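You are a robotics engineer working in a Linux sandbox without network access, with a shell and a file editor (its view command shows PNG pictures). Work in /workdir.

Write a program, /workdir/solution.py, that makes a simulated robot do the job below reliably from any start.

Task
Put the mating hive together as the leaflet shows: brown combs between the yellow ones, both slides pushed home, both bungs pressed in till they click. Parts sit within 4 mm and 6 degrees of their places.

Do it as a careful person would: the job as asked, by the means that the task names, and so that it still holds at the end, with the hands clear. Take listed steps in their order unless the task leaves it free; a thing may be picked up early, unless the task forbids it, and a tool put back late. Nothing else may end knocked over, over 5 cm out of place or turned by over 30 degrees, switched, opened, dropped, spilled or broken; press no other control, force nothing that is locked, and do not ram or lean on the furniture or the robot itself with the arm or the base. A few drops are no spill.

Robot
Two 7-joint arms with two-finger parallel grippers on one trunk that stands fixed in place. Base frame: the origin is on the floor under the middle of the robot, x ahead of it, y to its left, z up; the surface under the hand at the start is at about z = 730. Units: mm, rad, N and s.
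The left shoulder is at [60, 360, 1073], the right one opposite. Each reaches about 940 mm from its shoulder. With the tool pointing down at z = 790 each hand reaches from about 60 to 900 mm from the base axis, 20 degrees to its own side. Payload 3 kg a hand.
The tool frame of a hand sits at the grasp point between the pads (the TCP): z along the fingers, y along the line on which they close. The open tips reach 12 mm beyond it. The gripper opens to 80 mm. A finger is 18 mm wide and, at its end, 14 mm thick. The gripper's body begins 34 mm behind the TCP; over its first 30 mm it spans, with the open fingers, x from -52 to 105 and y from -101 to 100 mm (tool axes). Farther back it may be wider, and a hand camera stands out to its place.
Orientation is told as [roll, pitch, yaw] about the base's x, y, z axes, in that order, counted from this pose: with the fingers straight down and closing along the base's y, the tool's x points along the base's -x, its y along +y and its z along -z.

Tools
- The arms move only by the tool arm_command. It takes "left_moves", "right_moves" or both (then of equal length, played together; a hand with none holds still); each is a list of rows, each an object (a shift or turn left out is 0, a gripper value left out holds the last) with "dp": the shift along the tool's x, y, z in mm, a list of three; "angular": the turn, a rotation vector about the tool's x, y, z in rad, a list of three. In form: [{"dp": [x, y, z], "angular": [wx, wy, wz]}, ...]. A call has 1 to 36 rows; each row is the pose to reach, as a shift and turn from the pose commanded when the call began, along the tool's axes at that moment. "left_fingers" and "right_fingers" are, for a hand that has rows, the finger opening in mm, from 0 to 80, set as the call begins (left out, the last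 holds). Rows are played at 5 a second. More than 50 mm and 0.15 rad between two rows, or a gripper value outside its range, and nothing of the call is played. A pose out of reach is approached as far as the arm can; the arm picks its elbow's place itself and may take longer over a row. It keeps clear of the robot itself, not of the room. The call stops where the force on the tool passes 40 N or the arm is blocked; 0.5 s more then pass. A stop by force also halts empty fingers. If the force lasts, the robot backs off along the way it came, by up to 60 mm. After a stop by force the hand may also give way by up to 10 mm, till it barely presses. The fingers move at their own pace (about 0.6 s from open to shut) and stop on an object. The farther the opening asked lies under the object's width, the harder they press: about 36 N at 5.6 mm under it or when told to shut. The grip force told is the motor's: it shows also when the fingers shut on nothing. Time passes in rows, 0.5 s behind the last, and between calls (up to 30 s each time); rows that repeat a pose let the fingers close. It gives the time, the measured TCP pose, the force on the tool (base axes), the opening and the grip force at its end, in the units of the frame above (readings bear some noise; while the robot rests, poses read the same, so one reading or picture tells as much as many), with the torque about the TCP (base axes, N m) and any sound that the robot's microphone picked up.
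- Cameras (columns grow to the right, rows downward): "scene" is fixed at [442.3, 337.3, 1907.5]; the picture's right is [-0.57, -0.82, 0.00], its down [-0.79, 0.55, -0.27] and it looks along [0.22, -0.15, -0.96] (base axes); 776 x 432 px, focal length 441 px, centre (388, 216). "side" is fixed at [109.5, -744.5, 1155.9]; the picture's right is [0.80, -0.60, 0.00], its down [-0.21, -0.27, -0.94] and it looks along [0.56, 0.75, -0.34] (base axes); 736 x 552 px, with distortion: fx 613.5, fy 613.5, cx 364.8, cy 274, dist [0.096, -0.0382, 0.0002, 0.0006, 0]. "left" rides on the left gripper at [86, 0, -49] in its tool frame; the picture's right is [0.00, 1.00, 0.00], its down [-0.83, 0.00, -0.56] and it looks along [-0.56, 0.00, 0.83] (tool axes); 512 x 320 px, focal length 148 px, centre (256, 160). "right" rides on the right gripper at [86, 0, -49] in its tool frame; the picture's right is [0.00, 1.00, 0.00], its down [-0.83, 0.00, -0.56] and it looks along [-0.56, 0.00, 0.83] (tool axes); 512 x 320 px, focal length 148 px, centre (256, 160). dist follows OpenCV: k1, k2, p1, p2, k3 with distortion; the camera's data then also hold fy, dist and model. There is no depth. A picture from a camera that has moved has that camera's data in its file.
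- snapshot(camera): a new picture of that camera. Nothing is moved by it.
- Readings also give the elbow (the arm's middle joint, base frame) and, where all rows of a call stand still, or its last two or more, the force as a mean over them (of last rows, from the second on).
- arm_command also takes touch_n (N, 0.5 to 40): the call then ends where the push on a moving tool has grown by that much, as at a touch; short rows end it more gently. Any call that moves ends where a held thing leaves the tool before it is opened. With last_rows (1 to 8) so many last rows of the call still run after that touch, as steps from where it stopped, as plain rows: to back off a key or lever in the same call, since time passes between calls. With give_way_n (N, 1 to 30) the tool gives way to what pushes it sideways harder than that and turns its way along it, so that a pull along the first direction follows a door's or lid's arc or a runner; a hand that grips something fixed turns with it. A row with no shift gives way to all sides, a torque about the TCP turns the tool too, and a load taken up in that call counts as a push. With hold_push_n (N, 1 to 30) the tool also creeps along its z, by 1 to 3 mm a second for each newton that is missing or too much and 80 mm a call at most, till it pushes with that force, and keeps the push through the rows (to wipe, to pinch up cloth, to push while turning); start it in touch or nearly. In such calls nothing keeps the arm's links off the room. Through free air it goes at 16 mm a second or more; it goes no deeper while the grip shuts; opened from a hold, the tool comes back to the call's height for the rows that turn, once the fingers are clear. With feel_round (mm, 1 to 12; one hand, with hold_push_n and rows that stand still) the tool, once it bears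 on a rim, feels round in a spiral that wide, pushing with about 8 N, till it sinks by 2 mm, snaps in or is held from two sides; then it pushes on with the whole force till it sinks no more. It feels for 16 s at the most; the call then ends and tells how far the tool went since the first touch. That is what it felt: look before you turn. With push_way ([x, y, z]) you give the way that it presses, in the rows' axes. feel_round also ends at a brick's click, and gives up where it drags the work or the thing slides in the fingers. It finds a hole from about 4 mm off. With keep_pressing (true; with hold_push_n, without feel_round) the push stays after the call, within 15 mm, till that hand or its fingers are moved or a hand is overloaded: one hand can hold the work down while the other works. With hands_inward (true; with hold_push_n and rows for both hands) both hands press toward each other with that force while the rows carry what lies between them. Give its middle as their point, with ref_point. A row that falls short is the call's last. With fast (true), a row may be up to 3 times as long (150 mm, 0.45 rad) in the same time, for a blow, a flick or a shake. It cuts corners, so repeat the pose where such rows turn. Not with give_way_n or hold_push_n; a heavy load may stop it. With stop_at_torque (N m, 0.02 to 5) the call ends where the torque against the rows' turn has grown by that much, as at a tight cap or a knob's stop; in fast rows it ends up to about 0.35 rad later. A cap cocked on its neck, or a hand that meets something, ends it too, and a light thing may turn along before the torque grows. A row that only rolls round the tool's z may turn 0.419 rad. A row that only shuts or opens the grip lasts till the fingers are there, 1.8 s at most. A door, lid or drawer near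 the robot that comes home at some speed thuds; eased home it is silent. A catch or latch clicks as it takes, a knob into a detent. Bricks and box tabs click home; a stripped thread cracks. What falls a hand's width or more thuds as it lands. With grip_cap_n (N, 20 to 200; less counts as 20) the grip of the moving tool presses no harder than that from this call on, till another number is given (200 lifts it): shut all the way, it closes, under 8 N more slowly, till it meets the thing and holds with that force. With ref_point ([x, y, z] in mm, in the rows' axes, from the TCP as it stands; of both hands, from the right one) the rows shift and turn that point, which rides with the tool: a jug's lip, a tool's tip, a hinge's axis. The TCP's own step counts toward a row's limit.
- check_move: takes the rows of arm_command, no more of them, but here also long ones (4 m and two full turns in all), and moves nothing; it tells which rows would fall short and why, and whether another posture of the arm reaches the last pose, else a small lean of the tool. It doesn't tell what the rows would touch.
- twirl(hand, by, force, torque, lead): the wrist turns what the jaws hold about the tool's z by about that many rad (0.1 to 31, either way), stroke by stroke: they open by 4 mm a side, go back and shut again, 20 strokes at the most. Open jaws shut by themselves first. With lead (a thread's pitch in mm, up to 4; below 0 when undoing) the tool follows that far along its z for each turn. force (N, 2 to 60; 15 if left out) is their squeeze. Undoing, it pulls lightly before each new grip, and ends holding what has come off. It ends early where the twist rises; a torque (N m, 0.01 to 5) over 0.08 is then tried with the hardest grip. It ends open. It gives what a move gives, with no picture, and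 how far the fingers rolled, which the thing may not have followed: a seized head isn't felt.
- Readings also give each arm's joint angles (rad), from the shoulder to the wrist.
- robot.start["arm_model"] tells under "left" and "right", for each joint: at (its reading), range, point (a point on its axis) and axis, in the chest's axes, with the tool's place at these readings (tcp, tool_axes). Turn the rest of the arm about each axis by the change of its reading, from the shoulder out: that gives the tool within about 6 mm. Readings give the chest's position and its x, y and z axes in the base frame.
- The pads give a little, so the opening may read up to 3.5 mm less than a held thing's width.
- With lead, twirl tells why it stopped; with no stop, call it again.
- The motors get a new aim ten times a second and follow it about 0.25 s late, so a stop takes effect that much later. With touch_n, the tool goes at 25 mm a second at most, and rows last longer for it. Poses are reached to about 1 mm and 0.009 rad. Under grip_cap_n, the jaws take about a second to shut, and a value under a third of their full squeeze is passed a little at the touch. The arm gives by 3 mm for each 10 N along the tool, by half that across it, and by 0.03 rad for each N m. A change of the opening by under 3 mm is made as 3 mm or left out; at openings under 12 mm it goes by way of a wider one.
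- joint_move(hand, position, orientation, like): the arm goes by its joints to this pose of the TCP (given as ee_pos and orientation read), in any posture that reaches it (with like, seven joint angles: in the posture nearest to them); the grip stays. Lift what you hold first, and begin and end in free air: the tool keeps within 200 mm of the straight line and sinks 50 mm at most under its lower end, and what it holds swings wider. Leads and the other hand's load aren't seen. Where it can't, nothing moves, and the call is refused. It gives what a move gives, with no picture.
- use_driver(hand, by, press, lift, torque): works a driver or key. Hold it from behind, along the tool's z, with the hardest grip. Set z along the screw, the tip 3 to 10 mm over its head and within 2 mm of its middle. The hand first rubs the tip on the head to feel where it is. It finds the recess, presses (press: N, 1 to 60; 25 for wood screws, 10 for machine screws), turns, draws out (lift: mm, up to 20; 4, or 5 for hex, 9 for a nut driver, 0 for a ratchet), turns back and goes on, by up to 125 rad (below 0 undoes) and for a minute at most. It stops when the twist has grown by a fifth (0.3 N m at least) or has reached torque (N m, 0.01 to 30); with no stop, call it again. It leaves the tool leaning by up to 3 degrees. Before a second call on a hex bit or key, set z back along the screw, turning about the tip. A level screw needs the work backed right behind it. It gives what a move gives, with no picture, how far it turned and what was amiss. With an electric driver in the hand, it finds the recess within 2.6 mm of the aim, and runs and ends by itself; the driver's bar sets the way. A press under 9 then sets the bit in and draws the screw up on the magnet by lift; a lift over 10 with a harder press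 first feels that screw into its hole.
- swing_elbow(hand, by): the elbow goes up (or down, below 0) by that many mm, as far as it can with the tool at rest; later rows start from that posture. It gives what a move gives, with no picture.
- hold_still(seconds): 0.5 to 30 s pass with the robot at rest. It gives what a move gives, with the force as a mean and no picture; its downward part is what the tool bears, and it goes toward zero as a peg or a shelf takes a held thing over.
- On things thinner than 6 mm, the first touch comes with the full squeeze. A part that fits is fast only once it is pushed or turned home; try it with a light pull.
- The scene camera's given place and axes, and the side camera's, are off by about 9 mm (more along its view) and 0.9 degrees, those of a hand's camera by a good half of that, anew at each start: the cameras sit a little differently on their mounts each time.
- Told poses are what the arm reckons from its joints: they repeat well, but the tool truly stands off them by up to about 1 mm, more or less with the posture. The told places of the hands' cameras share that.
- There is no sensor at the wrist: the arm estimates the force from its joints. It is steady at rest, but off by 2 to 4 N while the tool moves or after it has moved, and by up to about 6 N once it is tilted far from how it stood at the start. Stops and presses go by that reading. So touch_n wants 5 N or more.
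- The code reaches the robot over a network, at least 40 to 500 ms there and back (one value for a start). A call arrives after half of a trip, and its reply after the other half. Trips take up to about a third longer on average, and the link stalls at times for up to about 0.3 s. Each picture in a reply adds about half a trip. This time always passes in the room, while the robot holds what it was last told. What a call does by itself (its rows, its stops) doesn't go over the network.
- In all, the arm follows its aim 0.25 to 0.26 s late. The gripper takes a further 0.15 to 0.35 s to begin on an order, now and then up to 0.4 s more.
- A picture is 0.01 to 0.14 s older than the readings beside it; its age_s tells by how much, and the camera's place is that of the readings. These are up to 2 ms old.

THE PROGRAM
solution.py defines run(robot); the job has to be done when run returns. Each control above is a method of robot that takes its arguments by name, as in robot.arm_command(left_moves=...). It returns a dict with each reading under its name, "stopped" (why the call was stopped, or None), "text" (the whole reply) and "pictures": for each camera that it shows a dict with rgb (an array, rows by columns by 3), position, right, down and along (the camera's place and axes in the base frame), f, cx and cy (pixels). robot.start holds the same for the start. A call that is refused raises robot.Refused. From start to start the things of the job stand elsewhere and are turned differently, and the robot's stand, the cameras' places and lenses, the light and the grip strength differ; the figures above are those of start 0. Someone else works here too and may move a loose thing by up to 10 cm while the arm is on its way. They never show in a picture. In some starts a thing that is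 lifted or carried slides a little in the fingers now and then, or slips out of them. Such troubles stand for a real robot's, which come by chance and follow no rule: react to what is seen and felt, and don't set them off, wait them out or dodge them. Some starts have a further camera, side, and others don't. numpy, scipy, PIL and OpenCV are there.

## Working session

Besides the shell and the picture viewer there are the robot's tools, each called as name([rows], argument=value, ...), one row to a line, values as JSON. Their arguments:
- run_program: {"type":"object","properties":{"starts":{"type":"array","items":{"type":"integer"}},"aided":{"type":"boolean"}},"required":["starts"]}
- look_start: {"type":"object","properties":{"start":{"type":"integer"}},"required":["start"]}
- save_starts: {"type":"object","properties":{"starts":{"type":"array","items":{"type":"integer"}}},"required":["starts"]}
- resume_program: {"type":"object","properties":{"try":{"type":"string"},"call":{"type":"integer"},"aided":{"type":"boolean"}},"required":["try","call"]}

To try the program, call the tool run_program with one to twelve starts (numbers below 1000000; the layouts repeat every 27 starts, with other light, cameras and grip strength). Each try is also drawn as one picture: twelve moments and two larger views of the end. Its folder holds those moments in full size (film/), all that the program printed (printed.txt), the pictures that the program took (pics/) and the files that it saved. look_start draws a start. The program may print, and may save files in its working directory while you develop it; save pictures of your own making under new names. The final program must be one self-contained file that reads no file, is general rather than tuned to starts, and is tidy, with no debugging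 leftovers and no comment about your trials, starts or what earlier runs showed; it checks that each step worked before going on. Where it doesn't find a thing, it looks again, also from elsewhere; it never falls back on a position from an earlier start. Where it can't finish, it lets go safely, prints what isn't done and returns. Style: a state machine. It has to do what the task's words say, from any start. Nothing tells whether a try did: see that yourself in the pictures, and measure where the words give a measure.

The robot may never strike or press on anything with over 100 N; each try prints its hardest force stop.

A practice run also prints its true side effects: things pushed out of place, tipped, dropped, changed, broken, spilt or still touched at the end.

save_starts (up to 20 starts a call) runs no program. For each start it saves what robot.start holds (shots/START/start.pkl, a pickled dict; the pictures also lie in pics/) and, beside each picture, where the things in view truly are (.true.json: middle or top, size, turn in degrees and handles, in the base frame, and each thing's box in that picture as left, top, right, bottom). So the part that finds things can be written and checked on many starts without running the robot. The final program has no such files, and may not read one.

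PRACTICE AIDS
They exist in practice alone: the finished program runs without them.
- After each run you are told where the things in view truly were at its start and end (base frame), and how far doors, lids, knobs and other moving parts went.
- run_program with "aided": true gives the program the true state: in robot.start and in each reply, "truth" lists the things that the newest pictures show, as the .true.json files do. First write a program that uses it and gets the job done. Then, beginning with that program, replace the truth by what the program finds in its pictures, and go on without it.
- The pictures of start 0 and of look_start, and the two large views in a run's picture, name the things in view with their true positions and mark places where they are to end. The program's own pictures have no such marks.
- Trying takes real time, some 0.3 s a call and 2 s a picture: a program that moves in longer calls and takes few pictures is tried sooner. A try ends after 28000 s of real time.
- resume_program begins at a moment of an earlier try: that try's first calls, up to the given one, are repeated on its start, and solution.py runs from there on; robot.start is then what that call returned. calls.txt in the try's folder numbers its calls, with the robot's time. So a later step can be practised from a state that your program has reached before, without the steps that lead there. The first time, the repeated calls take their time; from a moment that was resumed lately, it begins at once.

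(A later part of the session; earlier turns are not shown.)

run_program(starts=[28,29,34,36,37,38,41,47,50,53])

```text
start 28: the program ran to its end; ended at 44 s after 23 calls; force stops 0; side effects: none; picture: runs/014_start28/film.png
truly, at the start (base frame, mm): hive body middle [897.0, -13.0, 792.0], turned -164.0 degrees; floor slide middle [629.0, 70.0, 740.0], turned -86.0 degrees; entrance slide middle [624.0, -95.0, 772.0], turned -79.0 degrees; queen grid middle [636.0, -158.0, 788.0], turned -79.0 degrees; syrup feeder middle [651.0, -257.0, 779.0], turned -102.0 degrees; foundation frame middle [616.0, 279.0, 794.0], turned -108.0 degrees; comb frame middle [653.0, 393.0, 794.0], turned -108.0 degrees; comb frame middle [629.0, 317.0, 794.0], turned -108.0 degrees; comb frame middle [604.0, 241.0, 794.0], turned -108.0 degrees; foundation frame middle [641.0, 355.0, 794.0], turned -108.0 degrees; crown board middle [835.0, 433.0, 743.0], turned -92.0 degrees; hive roof middle [840.0, -311.0, 775.0], turned 102.0 degrees; cork bung middle [608.0, -336.0, 741.0], turned -30.0 degrees; cork bung middle [677.0, -400.0, 741.0], turned -118.0 degrees; slotted block middle [631.0, -132.0, 743.0], turned -79.0 degrees; frame rack middle [629.0, 317.0, 783.0], turned -108.0 degrees
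truly, at the end (base frame, mm): hive body middle [897.0, -13.0, 792.0], turned -164.0 degrees; floor slide middle [629.0, 70.0, 740.0], turned -86.0 degrees; entrance slide middle [624.0, -95.0, 772.0], turned -79.0 degrees; queen grid middle [636.0, -158.0, 788.0], turned -79.0 degrees; syrup feeder middle [651.0, -257.0, 779.0], turned -102.0 degrees; foundation frame middle [616.0, 279.0, 794.0], turned -108.0 degrees; comb frame middle [653.0, 393.0, 794.0], turned -108.0 degrees; comb frame middle [629.0, 317.0, 794.0], turned -108.0 degrees; comb frame middle [604.0, 241.0, 794.0], turned -108.0 degrees; foundation frame middle [641.0, 355.0, 794.0], turned -108.0 degrees; crown board middle [835.0, 433.0, 743.0], turned -92.0 degrees; hive roof middle [840.0, -311.0, 775.0], turned 102.0 degrees; cork bung middle [608.0, -336.0, 741.0], turned -30.0 degrees; cork bung middle [677.0, -400.0, 741.0], turned -118.0 degrees; frame rack middle [629.0, 317.0, 783.0], turned -108.0 degrees
/workdir/runs/014_start28 True
left [  6.   8.   0. 105.   2.  82.   6.] 559 2 82 6 [-1. -0.  0.]
right [  4.   8.   2. 105.   1.  82.   6.] 559 2 82 5 [-1.  2.  0.]
left [ 11.  23.   7.  88.  -4.  74. -16.] 620 2 74 -17 [ -2. -10.   0.]
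right [ 10.  23.   9.  88.  -5.  74. -15.] 621 2 74 -17 [-4. 12.  1.]
left [ 5. 34. -1. 74.  0. 70.  5.] 660 0 70 5 [-0.  1.  1.]
right [ 4. 34.  1. 74. -1. 69.  5.] 659 0 69 5 [0. 1. 0.]
left [ -5.  17.   5.  99. -19.  65. -81.] 582 17 65 -82 [-0. -7.  0.]
right [ -6.  17.   7.  99. -19.  65. -81.] 582 17 65 -82 [-0.  9. -0.]
left [-6. 23. -8. 88.  6. 77. 14.] 620 2 77 16 [-4. 11.  1.]
right [-8. 22. -7. 88.  5. 77. 14.] 619 2 77 16 [ -2. -10.   0.]

start 29: the program ran to its end; ended at 41 s after 23 calls; force stops 0; side effects: none; picture: runs/014_start29/film.png
truly, at the start (base frame, mm): hive body middle [830.0, 67.0, 792.0], turned 83.0 degrees; floor slide middle [625.0, 61.0, 740.0], turned 90.0 degrees; entrance slide middle [644.0, -182.0, 772.0], turned -93.0 degrees; queen grid middle [641.0, -246.0, 788.0], turned -93.0 degrees; syrup feeder middle [617.0, -323.0, 779.0], turned -75.0 degrees; foundation frame middle [632.0, 296.0, 794.0], turned -92.0 degrees; comb frame middle [637.0, 416.0, 794.0], turned -92.0 degrees; comb frame middle [633.0, 336.0, 794.0], turned -92.0 degrees; comb frame middle [630.0, 256.0, 794.0], turned -92.0 degrees; foundation frame middle [635.0, 376.0, 794.0], turned -92.0 degrees; crown board middle [816.0, 449.0, 743.0], turned 84.0 degrees; hive roof middle [922.0, -360.0, 775.0], turned -155.0 degrees; cork bung middle [606.0, -467.0, 741.0], turned 104.0 degrees; cork bung middle [692.0, -422.0, 741.0], turned 18.0 degrees; frame rack middle [633.0, 336.0, 783.0], turned -92.0 degrees; slotted block middle [642.0, -219.0, 743.0], turned -93.0 degrees
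truly, at the end (base frame, mm): hive body middle [830.0, 67.0, 792.0], turned 83.0 degrees; floor slide middle [625.0, 61.0, 740.0], turned 90.0 degrees; entrance slide middle [644.0, -182.0, 772.0], turned -93.0 degrees; queen grid middle [641.0, -246.0, 788.0], turned -93.0 degrees; syrup feeder middle [617.0, -323.0, 779.0], turned -75.0 degrees; foundation frame middle [632.0, 296.0, 794.0], turned -92.0 degrees; comb frame middle [637.0, 416.0, 794.0], turned -92.0 degrees; comb frame middle [633.0, 336.0, 794.0], turned -92.0 degrees; comb frame middle [630.0, 256.0, 794.0], turned -92.0 degrees; foundation frame middle [635.0, 376.0, 794.0], turned -92.0 degrees; crown board middle [816.0, 449.0, 743.0], turned 84.0 degrees; hive roof middle [922.0, -360.0, 775.0], turned -155.0 degrees; cork bung middle [606.0, -467.0, 741.0], turned 104.0 degrees; cork bung middle [692.0, -422.0, 741.0], turned 18.0 degrees; frame rack middle [633.0, 336.0, 783.0], turned -92.0 degrees; slotted block middle [642.0, -219.0, 743.0], turned -93.0 degrees
/workdir/runs/014_start29 True
left [  2.   8.   4. 105.   1.  82.   6.] 561 1 82 5 [-0. -3. -1.]
right [  6.   8.   0. 105.   1.  82.   5.] 560 2 82 5 [ 0.  0. -0.]
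left [  9.  23.  10.  88.  -6.  74. -15.] 621 2 74 -17 [ -5. -14.   1.]
right [ 12.  23.   7.  88.  -5.  74. -15.] 621 2 74 -17 [-3.  9.  0.]
left [ 3. 33.  3. 74. -2. 69.  5.] 658 0 69 4 [-0. -4. -0.]
right [ 5. 33. -1. 75.  0. 69.  5.] 658 0 69 5 [-0. -2. -0.]
left [ -8.  17.   9.  99. -19.  65. -81.] 581 17 64 -82 [ -0. -11.   1.]
right [ -5.  17.   5.  99. -18.  65. -82.] 582 17 65 -83 [-1.  6.  1.]
left [-9. 23. -5. 88.  5. 78. 15.] 621 3 78 16 [-1.  7. -0.]
right [-6. 23. -8. 88.  5. 77. 14.] 620 2 77 16 [ -3. -12.   0.]

start 34: the program ran to its end; ended at 45 s after 23 calls; force stops 0; side effects: none; picture: runs/014_start34/film.png
truly, at the start (base frame, mm): hive body middle [851.0, 99.0, 792.0], turned 89.0 degrees; floor slide middle [635.0, 53.0, 740.0], turned -96.0 degrees; entrance slide middle [626.0, -103.0, 772.0], turned -75.0 degrees; queen grid middle [642.0, -165.0, 788.0], turned -75.0 degrees; syrup feeder middle [704.0, -432.0, 779.0], turned 78.0 degrees; foundation frame middle [614.0, 251.0, 794.0], turned -90.0 degrees; comb frame middle [613.0, 371.0, 794.0], turned -90.0 degrees; comb frame middle [613.0, 291.0, 794.0], turned -90.0 degrees; comb frame middle [614.0, 211.0, 794.0], turned -90.0 degrees; foundation frame middle [613.0, 331.0, 794.0], turned -90.0 degrees; crown board middle [823.0, 445.0, 743.0], turned 65.0 degrees; hive roof middle [922.0, -296.0, 775.0], turned -105.0 degrees; cork bung middle [591.0, -375.0, 741.0], turned -4.0 degrees; cork bung middle [623.0, -239.0, 741.0], turned 131.0 degrees; slotted block middle [635.0, -139.0, 743.0], turned -75.0 degrees; frame rack middle [613.0, 291.0, 783.0], turned -90.0 degrees
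truly, at the end (base frame, mm): hive body middle [851.0, 99.0, 792.0], turned 89.0 degrees; floor slide middle [635.0, 53.0, 740.0], turned -96.0 degrees; entrance slide middle [626.0, -103.0, 772.0], turned -75.0 degrees; queen grid middle [642.0, -165.0, 788.0], turned -75.0 degrees; syrup feeder middle [704.0, -432.0, 779.0], turned 78.0 degrees; foundation frame middle [614.0, 251.0, 794.0], turned -90.0 degrees; comb frame middle [613.0, 371.0, 794.0], turned -90.0 degrees; comb frame middle [613.0, 291.0, 794.0], turned -90.0 degrees; comb frame middle [614.0, 211.0, 794.0], turned -90.0 degrees; foundation frame middle [613.0, 331.0, 794.0], turned -90.0 degrees; crown board middle [823.0, 445.0, 743.0], turned 65.0 degrees; hive roof middle [922.0, -296.0, 775.0], turned -105.0 degrees; cork bung middle [591.0, -375.0, 741.0], turned -4.0 degrees; cork bung middle [623.0, -239.0, 741.0], turned 131.0 degrees; frame rack middle [613.0, 291.0, 783.0], turned -90.0 degrees
/workdir/runs/014_start34 True
left [  4.   8.   3. 105.   1.  82.   6.] 560 1 82 5 [-0. -2. -0.]
right [  6.   8.   0. 105.   1.  82.   6.] 560 1 82 6 [-0. -0. -0.]
left [ 10.  23.   9.  88.  -5.  74. -15.] 620 2 74 -17 [ -4. -13.   0.]
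right [ 12.  23.   7.  88.  -4.  74. -16.] 620 2 74 -17 [-2.  9.  0.]
left [ 4. 33.  1. 74. -1. 69.  5.] 658 0 69 5 [-0. -2. -0.]
right [ 6. 33. -1. 75.  0. 69.  5.] 658 0 69 5 [-0. -2. -0.]
left [ -6.  17.   7.  99. -19.  65. -81.] 581 17 65 -82 [ 0. -9.  0.]
right [ -4.  17.   5. 100. -18.  65. -81.] 580 17 64 -82 [0. 7. 0.]
left [-8. 23. -7. 88.  5. 77. 14.] 620 2 77 16 [-3.  9.  1.]
right [-6. 23. -8. 88.  6. 77. 14.] 620 2 77 16 [ -3. -11.  -0.]

start 36: the program ran to its end; ended at 45 s after 23 calls; force stops 0; side effects: none; picture: runs/014_start36/film.png
truly, at the start (base frame, mm): hive body middle [797.0, -114.0, 792.0], turned -91.0 degrees; floor slide middle [620.0, -109.0, 740.0], turned -87.0 degrees; entrance slide middle [643.0, -290.0, 772.0], turned -96.0 degrees; queen grid middle [637.0, -354.0, 788.0], turned -96.0 degrees; syrup feeder middle [597.0, -441.0, 779.0], turned -104.0 degrees; foundation frame middle [631.0, 213.0, 794.0], turned -79.0 degrees; comb frame middle [608.0, 331.0, 794.0], turned -79.0 degrees; comb frame middle [624.0, 252.0, 794.0], turned -79.0 degrees; comb frame middle [639.0, 174.0, 794.0], turned -79.0 degrees; foundation frame middle [616.0, 291.0, 794.0], turned -79.0 degrees; crown board middle [800.0, 263.0, 743.0], turned -89.0 degrees; hive roof middle [905.0, -436.0, 775.0], turned -90.0 degrees; cork bung middle [599.0, -559.0, 741.0], turned -66.0 degrees; cork bung middle [758.0, -546.0, 741.0], turned -24.0 degrees; frame rack middle [624.0, 252.0, 783.0], turned -79.0 degrees; slotted block middle [640.0, -327.0, 743.0], turned -96.0 degrees
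truly, at the end (base frame, mm): hive body middle [797.0, -114.0, 792.0], turned -91.0 degrees; floor slide middle [620.0, -109.0, 740.0], turned -87.0 degrees; entrance slide middle [643.0, -290.0, 772.0], turned -96.0 degrees; queen grid middle [637.0, -354.0, 788.0], turned -96.0 degrees; syrup feeder middle [597.0, -441.0, 779.0], turned -104.0 degrees; foundation frame middle [631.0, 213.0, 794.0], turned -79.0 degrees; comb frame middle [608.0, 331.0, 794.0], turned -79.0 degrees; comb frame middle [624.0, 252.0, 794.0], turned -79.0 degrees; comb frame middle [639.0, 174.0, 794.0], turned -79.0 degrees; foundation frame middle [616.0, 291.0, 794.0], turned -79.0 degrees; crown board middle [800.0, 263.0, 743.0], turned -89.0 degrees; hive roof middle [905.0, -436.0, 775.0], turned -90.0 degrees; cork bung middle [599.0, -559.0, 741.0], turned -66.0 degrees; cork bung middle [758.0, -546.0, 741.0], turned -24.0 degrees; frame rack middle [624.0, 252.0, 783.0], turned -79.0 degrees; slotted block middle [640.0, -327.0, 743.0], turned -96.0 degrees
/workdir/runs/014_start36 True
left [  7.   8.  -2. 105.   2.  82.   5.] 560 1 82 6 [ 0.  1. -0.]
right [  2.   8.   4. 105.   1.  82.   6.] 561 1 82 6 [-0.  3. -1.]
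left [ 13.  23.   5.  87.  -4.  74. -16.] 622 2 74 -17 [-2. -7.  0.]
right [  8.  23.  11.  88.  -6.  74. -15.] 621 1 74 -17 [-5. 14.  1.]
left [ 6. 34. -2. 74.  1. 69.  4.] 659 0 69 5 [-0.  4.  0.]
right [ 3. 33.  2. 74. -2. 69.  5.] 659 0 69 5 [-0.  4.  1.]
left [ -3.  17.   4.  99. -18.  65. -81.] 582 17 65 -82 [-0. -5.  0.]
right [ -8.  17.   9.  99. -19.  65. -81.] 581 17 64 -83 [ 0. 10.  0.]
left [ -5.  23. -10.  88.   6.  78.  14.] 620 2 77 16 [-3. 13.  0.]
right [-9. 22. -5. 88.  5. 77. 15.] 619 2 77 16 [-2. -7.  0.]

start 37: the program ran to its end; ended at 45 s after 23 calls; force stops 0; side effects: none; picture: runs/014_start37/film.png
truly, at the start (base frame, mm): hive body middle [902.0, 12.0, 792.0], turned 168.0 degrees; floor slide middle [625.0, 98.0, 740.0], turned -85.0 degrees; entrance slide middle [637.0, -65.0, 772.0], turned -103.0 degrees; queen grid middle [623.0, -128.0, 788.0], turned -103.0 degrees; syrup feeder middle [580.0, -228.0, 779.0], turned -89.0 degrees; foundation frame middle [631.0, 314.0, 794.0], turned -94.0 degrees; comb frame middle [639.0, 434.0, 794.0], turned -94.0 degrees; comb frame middle [634.0, 354.0, 794.0], turned -94.0 degrees; comb frame middle [628.0, 275.0, 794.0], turned -94.0 degrees; foundation frame middle [636.0, 394.0, 794.0], turned -94.0 degrees; crown board middle [834.0, 383.0, 743.0], turned 92.0 degrees; hive roof middle [901.0, -316.0, 775.0], turned -24.0 degrees; cork bung middle [592.0, -314.0, 741.0], turned 9.0 degrees; cork bung middle [655.0, -310.0, 741.0], turned 36.0 degrees; frame rack middle [634.0, 354.0, 783.0], turned -94.0 degrees; slotted block middle [629.0, -102.0, 743.0], turned -103.0 degrees
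truly, at the end (base frame, mm): hive body middle [902.0, 12.0, 792.0], turned 168.0 degrees; floor slide middle [625.0, 98.0, 740.0], turned -85.0 degrees; entrance slide middle [637.0, -65.0, 772.0], turned -103.0 degrees; queen grid middle [623.0, -128.0, 788.0], turned -103.0 degrees; syrup feeder middle [580.0, -228.0, 779.0], turned -89.0 degrees; foundation frame middle [631.0, 314.0, 794.0], turned -94.0 degrees; comb frame middle [639.0, 434.0, 794.0], turned -94.0 degrees; comb frame middle [634.0, 354.0, 794.0], turned -94.0 degrees; comb frame middle [628.0, 275.0, 794.0], turned -94.0 degrees; foundation frame middle [636.0, 394.0, 794.0], turned -94.0 degrees; crown board middle [834.0, 383.0, 743.0], turned 92.0 degrees; hive roof middle [901.0, -316.0, 775.0], turned -24.0 degrees; cork bung middle [592.0, -314.0, 741.0], turned 9.0 degrees; cork bung middle [655.0, -310.0, 741.0], turned 36.0 degrees; frame rack middle [634.0, 354.0, 783.0], turned -94.0 degrees
/workdir/runs/014_start37 True
left [  3.   8.   3. 105.   1.  82.   6.] 560 2 82 5 [-0. -2. -0.]
right [  5.   8.   1. 105.   1.  82.   6.] 560 2 82 5 [-0.  0. -0.]
left [  9.  23.  10.  88.  -6.  74. -15.] 620 2 74 -17 [ -4. -13.   0.]
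right [ 11.  23.   7.  88.  -5.  74. -15.] 621 2 74 -17 [-4. 10.  1.]
left [ 4. 33.  1. 74. -1. 69.  5.] 658 0 69 5 [-0. -2.  1.]
right [ 5. 34. -0. 74.  0. 69.  4.] 659 0 69 5 [-1. -1.  0.]
left [ -7.  17.   8.  99. -19.  65. -81.] 581 17 64 -82 [  0. -10.   0.]
right [ -5.  17.   6.  99. -19.  65. -81.] 582 17 65 -82 [-0.  7.  0.]
left [-8. 22. -6. 88.  5. 77. 15.] 619 2 77 16 [-2.  9.  0.]
right [-7. 23. -8. 88.  5. 77. 14.] 620 2 77 16 [ -3. -11.   1.]

start 38: the program ran to its end; ended at 46 s after 23 calls; force stops 0; side effects: none; picture: runs/014_start38/film.png
truly, at the start (base frame, mm): hive body middle [849.0, 59.0, 792.0], turned -79.0 degrees; floor slide middle [649.0, 51.0, 740.0], turned -92.0 degrees; entrance slide middle [652.0, -80.0, 745.0], turned 88.0 degrees; queen grid middle [661.0, -215.0, 788.0], turned -91.0 degrees; syrup feeder middle [653.0, -299.0, 779.0], turned -82.0 degrees; foundation frame middle [612.0, 288.0, 794.0], turned -101.0 degrees; comb frame middle [634.0, 406.0, 794.0], turned -101.0 degrees; comb frame middle [619.0, 327.0, 794.0], turned -101.0 degrees; comb frame middle [605.0, 248.0, 794.0], turned -101.0 degrees; foundation frame middle [627.0, 366.0, 794.0], turned -101.0 degrees; crown board middle [815.0, 386.0, 743.0], turned -98.0 degrees; hive roof middle [930.0, -300.0, 775.0], turned -169.0 degrees; cork bung middle [628.0, -428.0, 741.0], turned 15.0 degrees; cork bung middle [715.0, -369.0, 741.0], turned -21.0 degrees; frame rack middle [619.0, 327.0, 783.0], turned -101.0 degrees; slotted block middle [662.0, -188.0, 743.0], turned -91.0 degrees
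truly, at the end (base frame, mm): hive body middle [849.0, 59.0, 792.0], turned -79.0 degrees; floor slide middle [649.0, 51.0, 740.0], turned -92.0 degrees; entrance slide middle [652.0, -80.0, 745.0], turned 88.0 degrees; queen grid middle [661.0, -215.0, 788.0], turned -91.0 degrees; syrup feeder middle [653.0, -299.0, 779.0], turned -82.0 degrees; foundation frame middle [612.0, 288.0, 794.0], turned -101.0 degrees; comb frame middle [634.0, 406.0, 794.0], turned -101.0 degrees; comb frame middle [619.0, 327.0, 794.0], turned -101.0 degrees; comb frame middle [605.0, 248.0, 794.0], turned -101.0 degrees; foundation frame middle [627.0, 366.0, 794.0], turned -101.0 degrees; crown board middle [815.0, 386.0, 743.0], turned -98.0 degrees; hive roof middle [930.0, -300.0, 775.0], turned -169.0 degrees; cork bung middle [628.0, -428.0, 741.0], turned 15.0 degrees; cork bung middle [715.0, -369.0, 741.0], turned -21.0 degrees; frame rack middle [619.0, 327.0, 783.0], turned -101.0 degrees
/workdir/runs/014_start38 True
left [  3.   8.   4. 105.   1.  82.   6.] 561 1 82 5 [-0. -2. -0.]
right [ 10.   8.  -4. 105.   2.  82.   5.] 561 1 82 6 [-0. -2.  1.]
left [  9.  23.  10.  88.  -6.  74. -15.] 620 2 74 -17 [ -4. -14.   0.]
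right [ 15.  23.   3.  88.  -3.  74. -17.] 620 2 74 -17 [-1.  4.  0.]
left [ 3. 34.  2. 74. -1. 69.  5.] 659 0 69 5 [-1. -3. -0.]
right [ 8. 34. -5. 74.  3. 70.  4.] 660 0 70 5 [ 0. -8.  0.]
left [ -7.  17.   8.  99. -20.  65. -81.] 582 17 65 -82 [ -1. -10.   0.]
right [ -1.  17.   2.  99. -17.  65. -82.] 581 17 65 -82 [ 0.  2. -1.]
left [-8. 23. -6. 88.  5. 77. 15.] 620 2 77 16 [-2.  8.  1.]
right [ -4.  23. -12.  88.   7.  78.  13.] 620 2 77 16 [ -5. -16.   1.]

start 41: the program ran to its end; ended at 49 s after 23 calls; force stops 0; side effects: none; picture: runs/014_start41/film.png
truly, at the start (base frame, mm): hive body middle [830.0, 91.0, 792.0], turned -104.0 degrees; floor slide middle [620.0, 101.0, 740.0], turned -94.0 degrees; entrance slide middle [618.0, -94.0, 735.0], turned 55.0 degrees; queen grid middle [651.0, -226.0, 788.0], turned -87.0 degrees; syrup feeder middle [707.0, -458.0, 779.0], turned -39.0 degrees; foundation frame middle [606.0, 349.0, 794.0], turned -88.0 degrees; comb frame middle [602.0, 469.0, 794.0], turned -88.0 degrees; comb frame middle [605.0, 389.0, 794.0], turned -88.0 degrees; comb frame middle [608.0, 309.0, 794.0], turned -88.0 degrees; foundation frame middle [603.0, 429.0, 794.0], turned -88.0 degrees; crown board middle [804.0, 439.0, 743.0], turned -108.0 degrees; hive roof middle [951.0, -239.0, 775.0], turned -24.0 degrees; cork bung middle [585.0, -357.0, 741.0], turned 7.0 degrees; cork bung middle [719.0, -347.0, 741.0], turned -144.0 degrees; frame rack middle [605.0, 389.0, 783.0], turned -88.0 degrees; slotted block middle [650.0, -200.0, 743.0], turned -87.0 degrees
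truly, at the end (base frame, mm): hive body middle [830.0, 91.0, 792.0], turned -104.0 degrees; floor slide middle [620.0, 101.0, 740.0], turned -94.0 degrees; entrance slide middle [618.0, -94.0, 735.0], turned 55.0 degrees; queen grid middle [651.0, -226.0, 788.0], turned -87.0 degrees; syrup feeder middle [707.0, -458.0, 779.0], turned -39.0 degrees; foundation frame middle [606.0, 349.0, 794.0], turned -88.0 degrees; comb frame middle [602.0, 469.0, 794.0], turned -88.0 degrees; comb frame middle [605.0, 389.0, 794.0], turned -88.0 degrees; comb frame middle [608.0, 309.0, 794.0], turned -88.0 degrees; foundation frame middle [603.0, 429.0, 794.0], turned -88.0 degrees; crown board middle [804.0, 439.0, 743.0], turned -108.0 degrees; hive roof middle [951.0, -239.0, 775.0], turned -24.0 degrees; cork bung middle [585.0, -357.0, 741.0], turned 7.0 degrees; cork bung middle [719.0, -347.0, 741.0], turned -144.0 degrees; frame rack middle [605.0, 389.0, 783.0], turned -88.0 degrees; slotted block middle [650.0, -200.0, 743.0], turned -87.0 degrees
/workdir/runs/014_start41 True
left [  5.   8.   1. 105.   1.  82.   6.] 561 2 82 5 [-0. -0. -0.]
right [  5.   8.   1. 105.   1.  82.   5.] 560 2 82 5 [-0.  1. -0.]
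left [ 11.  23.   8.  88.  -5.  74. -15.] 620 2 74 -17 [ -3. -11.   0.]
right [ 11.  23.   8.  87.  -4.  74. -16.] 621 1 74 -17 [-3. 11.  1.]
left [ 5. 34. -0. 74. -0. 69.  5.] 659 1 69 5 [-0.  0.  1.]
right [ 5. 34. -0. 74. -0. 69.  5.] 659 0 69 5 [ 0. -1. -0.]
left [ -5.  17.   6.  99. -19.  65. -81.] 582 17 65 -82 [-0. -8.  0.]
right [ -5.  17.   6.  99. -19.  65. -81.] 581 17 64 -82 [0. 8. 1.]
left [-7. 23. -8. 88.  5. 78. 14.] 620 2 77 16 [-3. 11.  1.]
right [-7. 23. -8. 88.  5. 77. 14.] 620 2 77 16 [ -3. -11.   1.]

start 47: the program ran to its end; ended at 42 s after 23 calls; force stops 0; side effects: none; picture: runs/014_start47/film.png
truly, at the start (base frame, mm): hive body middle [835.0, 6.0, 792.0], turned -74.0 degrees; floor slide middle [616.0, 13.0, 740.0], turned -91.0 degrees; entrance slide middle [727.0, -204.0, 772.0], turned -103.0 degrees; queen grid middle [712.0, -267.0, 788.0], turned -103.0 degrees; syrup feeder middle [645.0, -458.0, 779.0], turned 144.0 degrees; foundation frame middle [603.0, 270.0, 794.0], turned -97.0 degrees; comb frame middle [618.0, 389.0, 794.0], turned -97.0 degrees; comb frame middle [608.0, 309.0, 794.0], turned -97.0 degrees; comb frame middle [598.0, 230.0, 794.0], turned -97.0 degrees; foundation frame middle [613.0, 349.0, 794.0], turned -97.0 degrees; crown board middle [793.0, 378.0, 743.0], turned -90.0 degrees; hive roof middle [947.0, -361.0, 775.0], turned 73.0 degrees; cork bung middle [569.0, -357.0, 741.0], turned 161.0 degrees; cork bung middle [757.0, -394.0, 741.0], turned 28.0 degrees; frame rack middle [608.0, 309.0, 783.0], turned -97.0 degrees; slotted block middle [718.0, -241.0, 743.0], turned -103.0 degrees
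truly, at the end (base frame, mm): hive body middle [835.0, 6.0, 792.0], turned -74.0 degrees; floor slide middle [616.0, 13.0, 740.0], turned -91.0 degrees; entrance slide middle [727.0, -204.0, 772.0], turned -103.0 degrees; queen grid middle [712.0, -267.0, 788.0], turned -103.0 degrees; syrup feeder middle [645.0, -458.0, 779.0], turned 144.0 degrees; foundation frame middle [603.0, 270.0, 794.0], turned -97.0 degrees; comb frame middle [618.0, 389.0, 794.0], turned -97.0 degrees; comb frame middle [608.0, 309.0, 794.0], turned -97.0 degrees; comb frame middle [598.0, 230.0, 794.0], turned -97.0 degrees; foundation frame middle [613.0, 349.0, 794.0], turned -97.0 degrees; crown board middle [793.0, 378.0, 743.0], turned -90.0 degrees; hive roof middle [947.0, -361.0, 775.0], turned 73.0 degrees; cork bung middle [569.0, -357.0, 741.0], turned 161.0 degrees; cork bung middle [757.0, -394.0, 741.0], turned 28.0 degrees; frame rack middle [608.0, 309.0, 783.0], turned -97.0 degrees
/workdir/runs/014_start47 True
left [  4.   8.   1. 105.   1.  82.   6.] 560 2 82 5 [ 0. -0. -0.]
right [  6.   8.   0. 105.   2.  82.   6.] 561 2 82 6 [-0.  1. -1.]
left [ 10.  23.   8.  88.  -5.  74. -15.] 620 2 74 -17 [ -4. -12.   1.]
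right [ 11.  23.   7.  88.  -4.  74. -16.] 621 2 74 -17 [-3. 10. -0.]
left [ 4. 34.  0. 74. -0. 69.  5.] 659 0 69 5 [ 0. -1.  0.]
right [ 5. 33. -1. 75.  0. 69.  5.] 658 0 69 5 [ 1. -2.  0.]
left [ -6.  17.   7.  99. -19.  65. -81.] 581 17 65 -82 [ 0. -8.  1.]
right [ -5.  17.   6. 100. -18.  64. -81.] 579 17 64 -82 [-0.  6.  0.]
left [-7. 22. -7. 88.  5. 77. 14.] 619 2 77 16 [-2. 10.  0.]
right [-6. 23. -8. 88.  6. 78. 14.] 620 3 77 16 [ -2. -11.   1.]

start 50: the program ran to its end; ended at 41 s after 23 calls; force stops 0; side effects: none; picture: runs/014_start50/film.png
truly, at the start (base frame, mm): hive body middle [826.0, 109.0, 792.0], turned -89.0 degrees; floor slide middle [616.0, 59.0, 740.0], turned -90.0 degrees; entrance slide middle [599.0, -81.0, 743.0], turned 24.0 degrees; queen grid middle [723.0, -183.0, 788.0], turned -124.0 degrees; syrup feeder middle [638.0, -292.0, 779.0], turned -93.0 degrees; foundation frame middle [644.0, 336.0, 794.0], turned -73.0 degrees; comb frame middle [610.0, 451.0, 794.0], turned -73.0 degrees; comb frame middle [633.0, 375.0, 794.0], turned -73.0 degrees; comb frame middle [655.0, 298.0, 794.0], turned -73.0 degrees; foundation frame middle [621.0, 413.0, 794.0], turned -73.0 degrees; crown board middle [830.0, 432.0, 743.0], turned 87.0 degrees; hive roof middle [956.0, -289.0, 775.0], turned 81.0 degrees; cork bung middle [610.0, -361.0, 741.0], turned 177.0 degrees; cork bung middle [772.0, -370.0, 741.0], turned 5.0 degrees; slotted block middle [738.0, -161.0, 743.0], turned -124.0 degrees; frame rack middle [633.0, 375.0, 783.0], turned -73.0 degrees
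truly, at the end (base frame, mm): hive body middle [826.0, 109.0, 792.0], turned -89.0 degrees; floor slide middle [616.0, 59.0, 740.0], turned -90.0 degrees; entrance slide middle [599.0, -81.0, 743.0], turned 24.0 degrees; queen grid middle [723.0, -183.0, 788.0], turned -124.0 degrees; syrup feeder middle [638.0, -292.0, 779.0], turned -93.0 degrees; foundation frame middle [644.0, 336.0, 794.0], turned -73.0 degrees; comb frame middle [610.0, 451.0, 794.0], turned -73.0 degrees; comb frame middle [633.0, 375.0, 794.0], turned -73.0 degrees; comb frame middle [655.0, 298.0, 794.0], turned -73.0 degrees; foundation frame middle [621.0, 413.0, 794.0], turned -73.0 degrees; crown board middle [830.0, 432.0, 743.0], turned 87.0 degrees; hive roof middle [956.0, -289.0, 775.0], turned 81.0 degrees; cork bung middle [610.0, -361.0, 741.0], turned 177.0 degrees; cork bung middle [772.0, -370.0, 741.0], turned 5.0 degrees; frame rack middle [633.0, 375.0, 783.0], turned -73.0 degrees
/workdir/runs/014_start50 True
left [  4.   8.   2. 105.   1.  82.   6.] 561 2 82 5 [-0. -2. -0.]
right [  5.   8.   1. 105.   1.  82.   5.] 560 2 82 5 [-0.  1. -0.]
left [ 10.  23.   9.  87.  -5.  75. -15.] 622 2 74 -17 [ -4. -12.   1.]
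right [ 11.  23.   8.  88.  -5.  74. -16.] 621 1 74 -17 [-3. 11. -0.]
left [ 4. 34.  1. 74. -1. 69.  5.] 659 0 69 5 [-0. -1. -0.]
right [ 5. 33.  0. 74. -0. 69.  5.] 658 0 69 4 [-0. -0. -0.]
left [ -6.  17.   7.  99. -19.  65. -81.] 581 17 64 -83 [ 0. -9.  1.]
right [ -5.  17.   6.  99. -19.  65. -81.] 582 16 65 -83 [-0.  7.  0.]
left [-8. 23. -7. 88.  5. 77. 15.] 620 2 77 16 [-3. 10. -0.]
right [-7. 23. -8. 88.  6. 78. 14.] 621 3 77 16 [ -3. -10.   0.]

start 53: the program ran to its end; ended at 40 s after 23 calls; force stops 0; side effects: none; picture: runs/014_start53/film.png
truly, at the start (base frame, mm): hive body middle [879.0, -15.0, 792.0], turned -101.0 degrees; floor slide middle [678.0, -37.0, 740.0], turned -93.0 degrees; entrance slide middle [678.0, -194.0, 772.0], turned -86.0 degrees; queen grid middle [682.0, -258.0, 788.0], turned -86.0 degrees; syrup feeder middle [652.0, -362.0, 779.0], turned -78.0 degrees; foundation frame middle [648.0, 157.0, 794.0], turned -92.0 degrees; comb frame middle [652.0, 277.0, 794.0], turned -92.0 degrees; comb frame middle [649.0, 197.0, 794.0], turned -92.0 degrees; comb frame middle [647.0, 117.0, 794.0], turned -92.0 degrees; foundation frame middle [651.0, 237.0, 794.0], turned -92.0 degrees; crown board middle [847.0, 332.0, 743.0], turned -104.0 degrees; hive roof middle [965.0, -400.0, 775.0], turned 157.0 degrees; cork bung middle [749.0, -380.0, 741.0], turned -23.0 degrees; cork bung middle [727.0, -464.0, 741.0], turned -137.0 degrees; frame rack middle [649.0, 197.0, 783.0], turned -92.0 degrees; slotted block middle [680.0, -231.0, 743.0], turned -86.0 degrees
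truly, at the end (base frame, mm): hive body middle [879.0, -15.0, 792.0], turned -101.0 degrees; floor slide middle [678.0, -37.0, 740.0], turned -93.0 degrees; entrance slide middle [678.0, -194.0, 772.0], turned -86.0 degrees; queen grid middle [682.0, -258.0, 788.0], turned -86.0 degrees; syrup feeder middle [652.0, -362.0, 779.0], turned -78.0 degrees; foundation frame middle [648.0, 157.0, 794.0], turned -92.0 degrees; comb frame middle [652.0, 277.0, 794.0], turned -92.0 degrees; comb frame middle [649.0, 197.0, 794.0], turned -92.0 degrees; comb frame middle [647.0, 117.0, 794.0], turned -92.0 degrees; foundation frame middle [651.0, 237.0, 794.0], turned -92.0 degrees; crown board middle [847.0, 332.0, 743.0], turned -104.0 degrees; hive roof middle [965.0, -400.0, 775.0], turned 157.0 degrees; cork bung middle [749.0, -380.0, 741.0], turned -23.0 degrees; cork bung middle [727.0, -464.0, 741.0], turned -137.0 degrees; frame rack middle [649.0, 197.0, 783.0], turned -92.0 degrees; slotted block middle [680.0, -231.0, 743.0], turned -86.0 degrees
/workdir/runs/014_start53 True
left [  5.   8.   1. 105.   1.  82.   6.] 560 2 82 6 [ 0. -0. -0.]
right [  3.   8.   3. 105.   1.  82.   6.] 560 2 82 5 [-0.  1. -0.]
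left [ 11.  23.   8.  88.  -4.  74. -15.] 621 1 74 -17 [ -3. -11.   0.]
right [  9.  23.   9.  88.  -5.  74. -15.] 620 1 74 -18 [-4. 13.  0.]
left [ 5. 34. -0. 74. -0. 69.  5.] 659 0 69 5 [0. 1. 0.]
right [ 4. 33.  1. 75. -1. 69.  5.] 658 0 69 5 [-0.  2. -0.]
left [ -5.  17.   6.  99. -19.  65. -81.] 582 17 65 -82 [-0. -8.  0.]
right [ -6.  17.   8.  99. -19.  65. -81.] 581 17 64 -82 [-0. 10.  1.]
left [-7. 23. -8. 88.  5. 78. 14.] 620 2 77 16 [-3. 11.  0.]
right [-8. 23. -6. 88.  5. 77. 15.] 620 2 77 16 [-2. -9.  1.]
```

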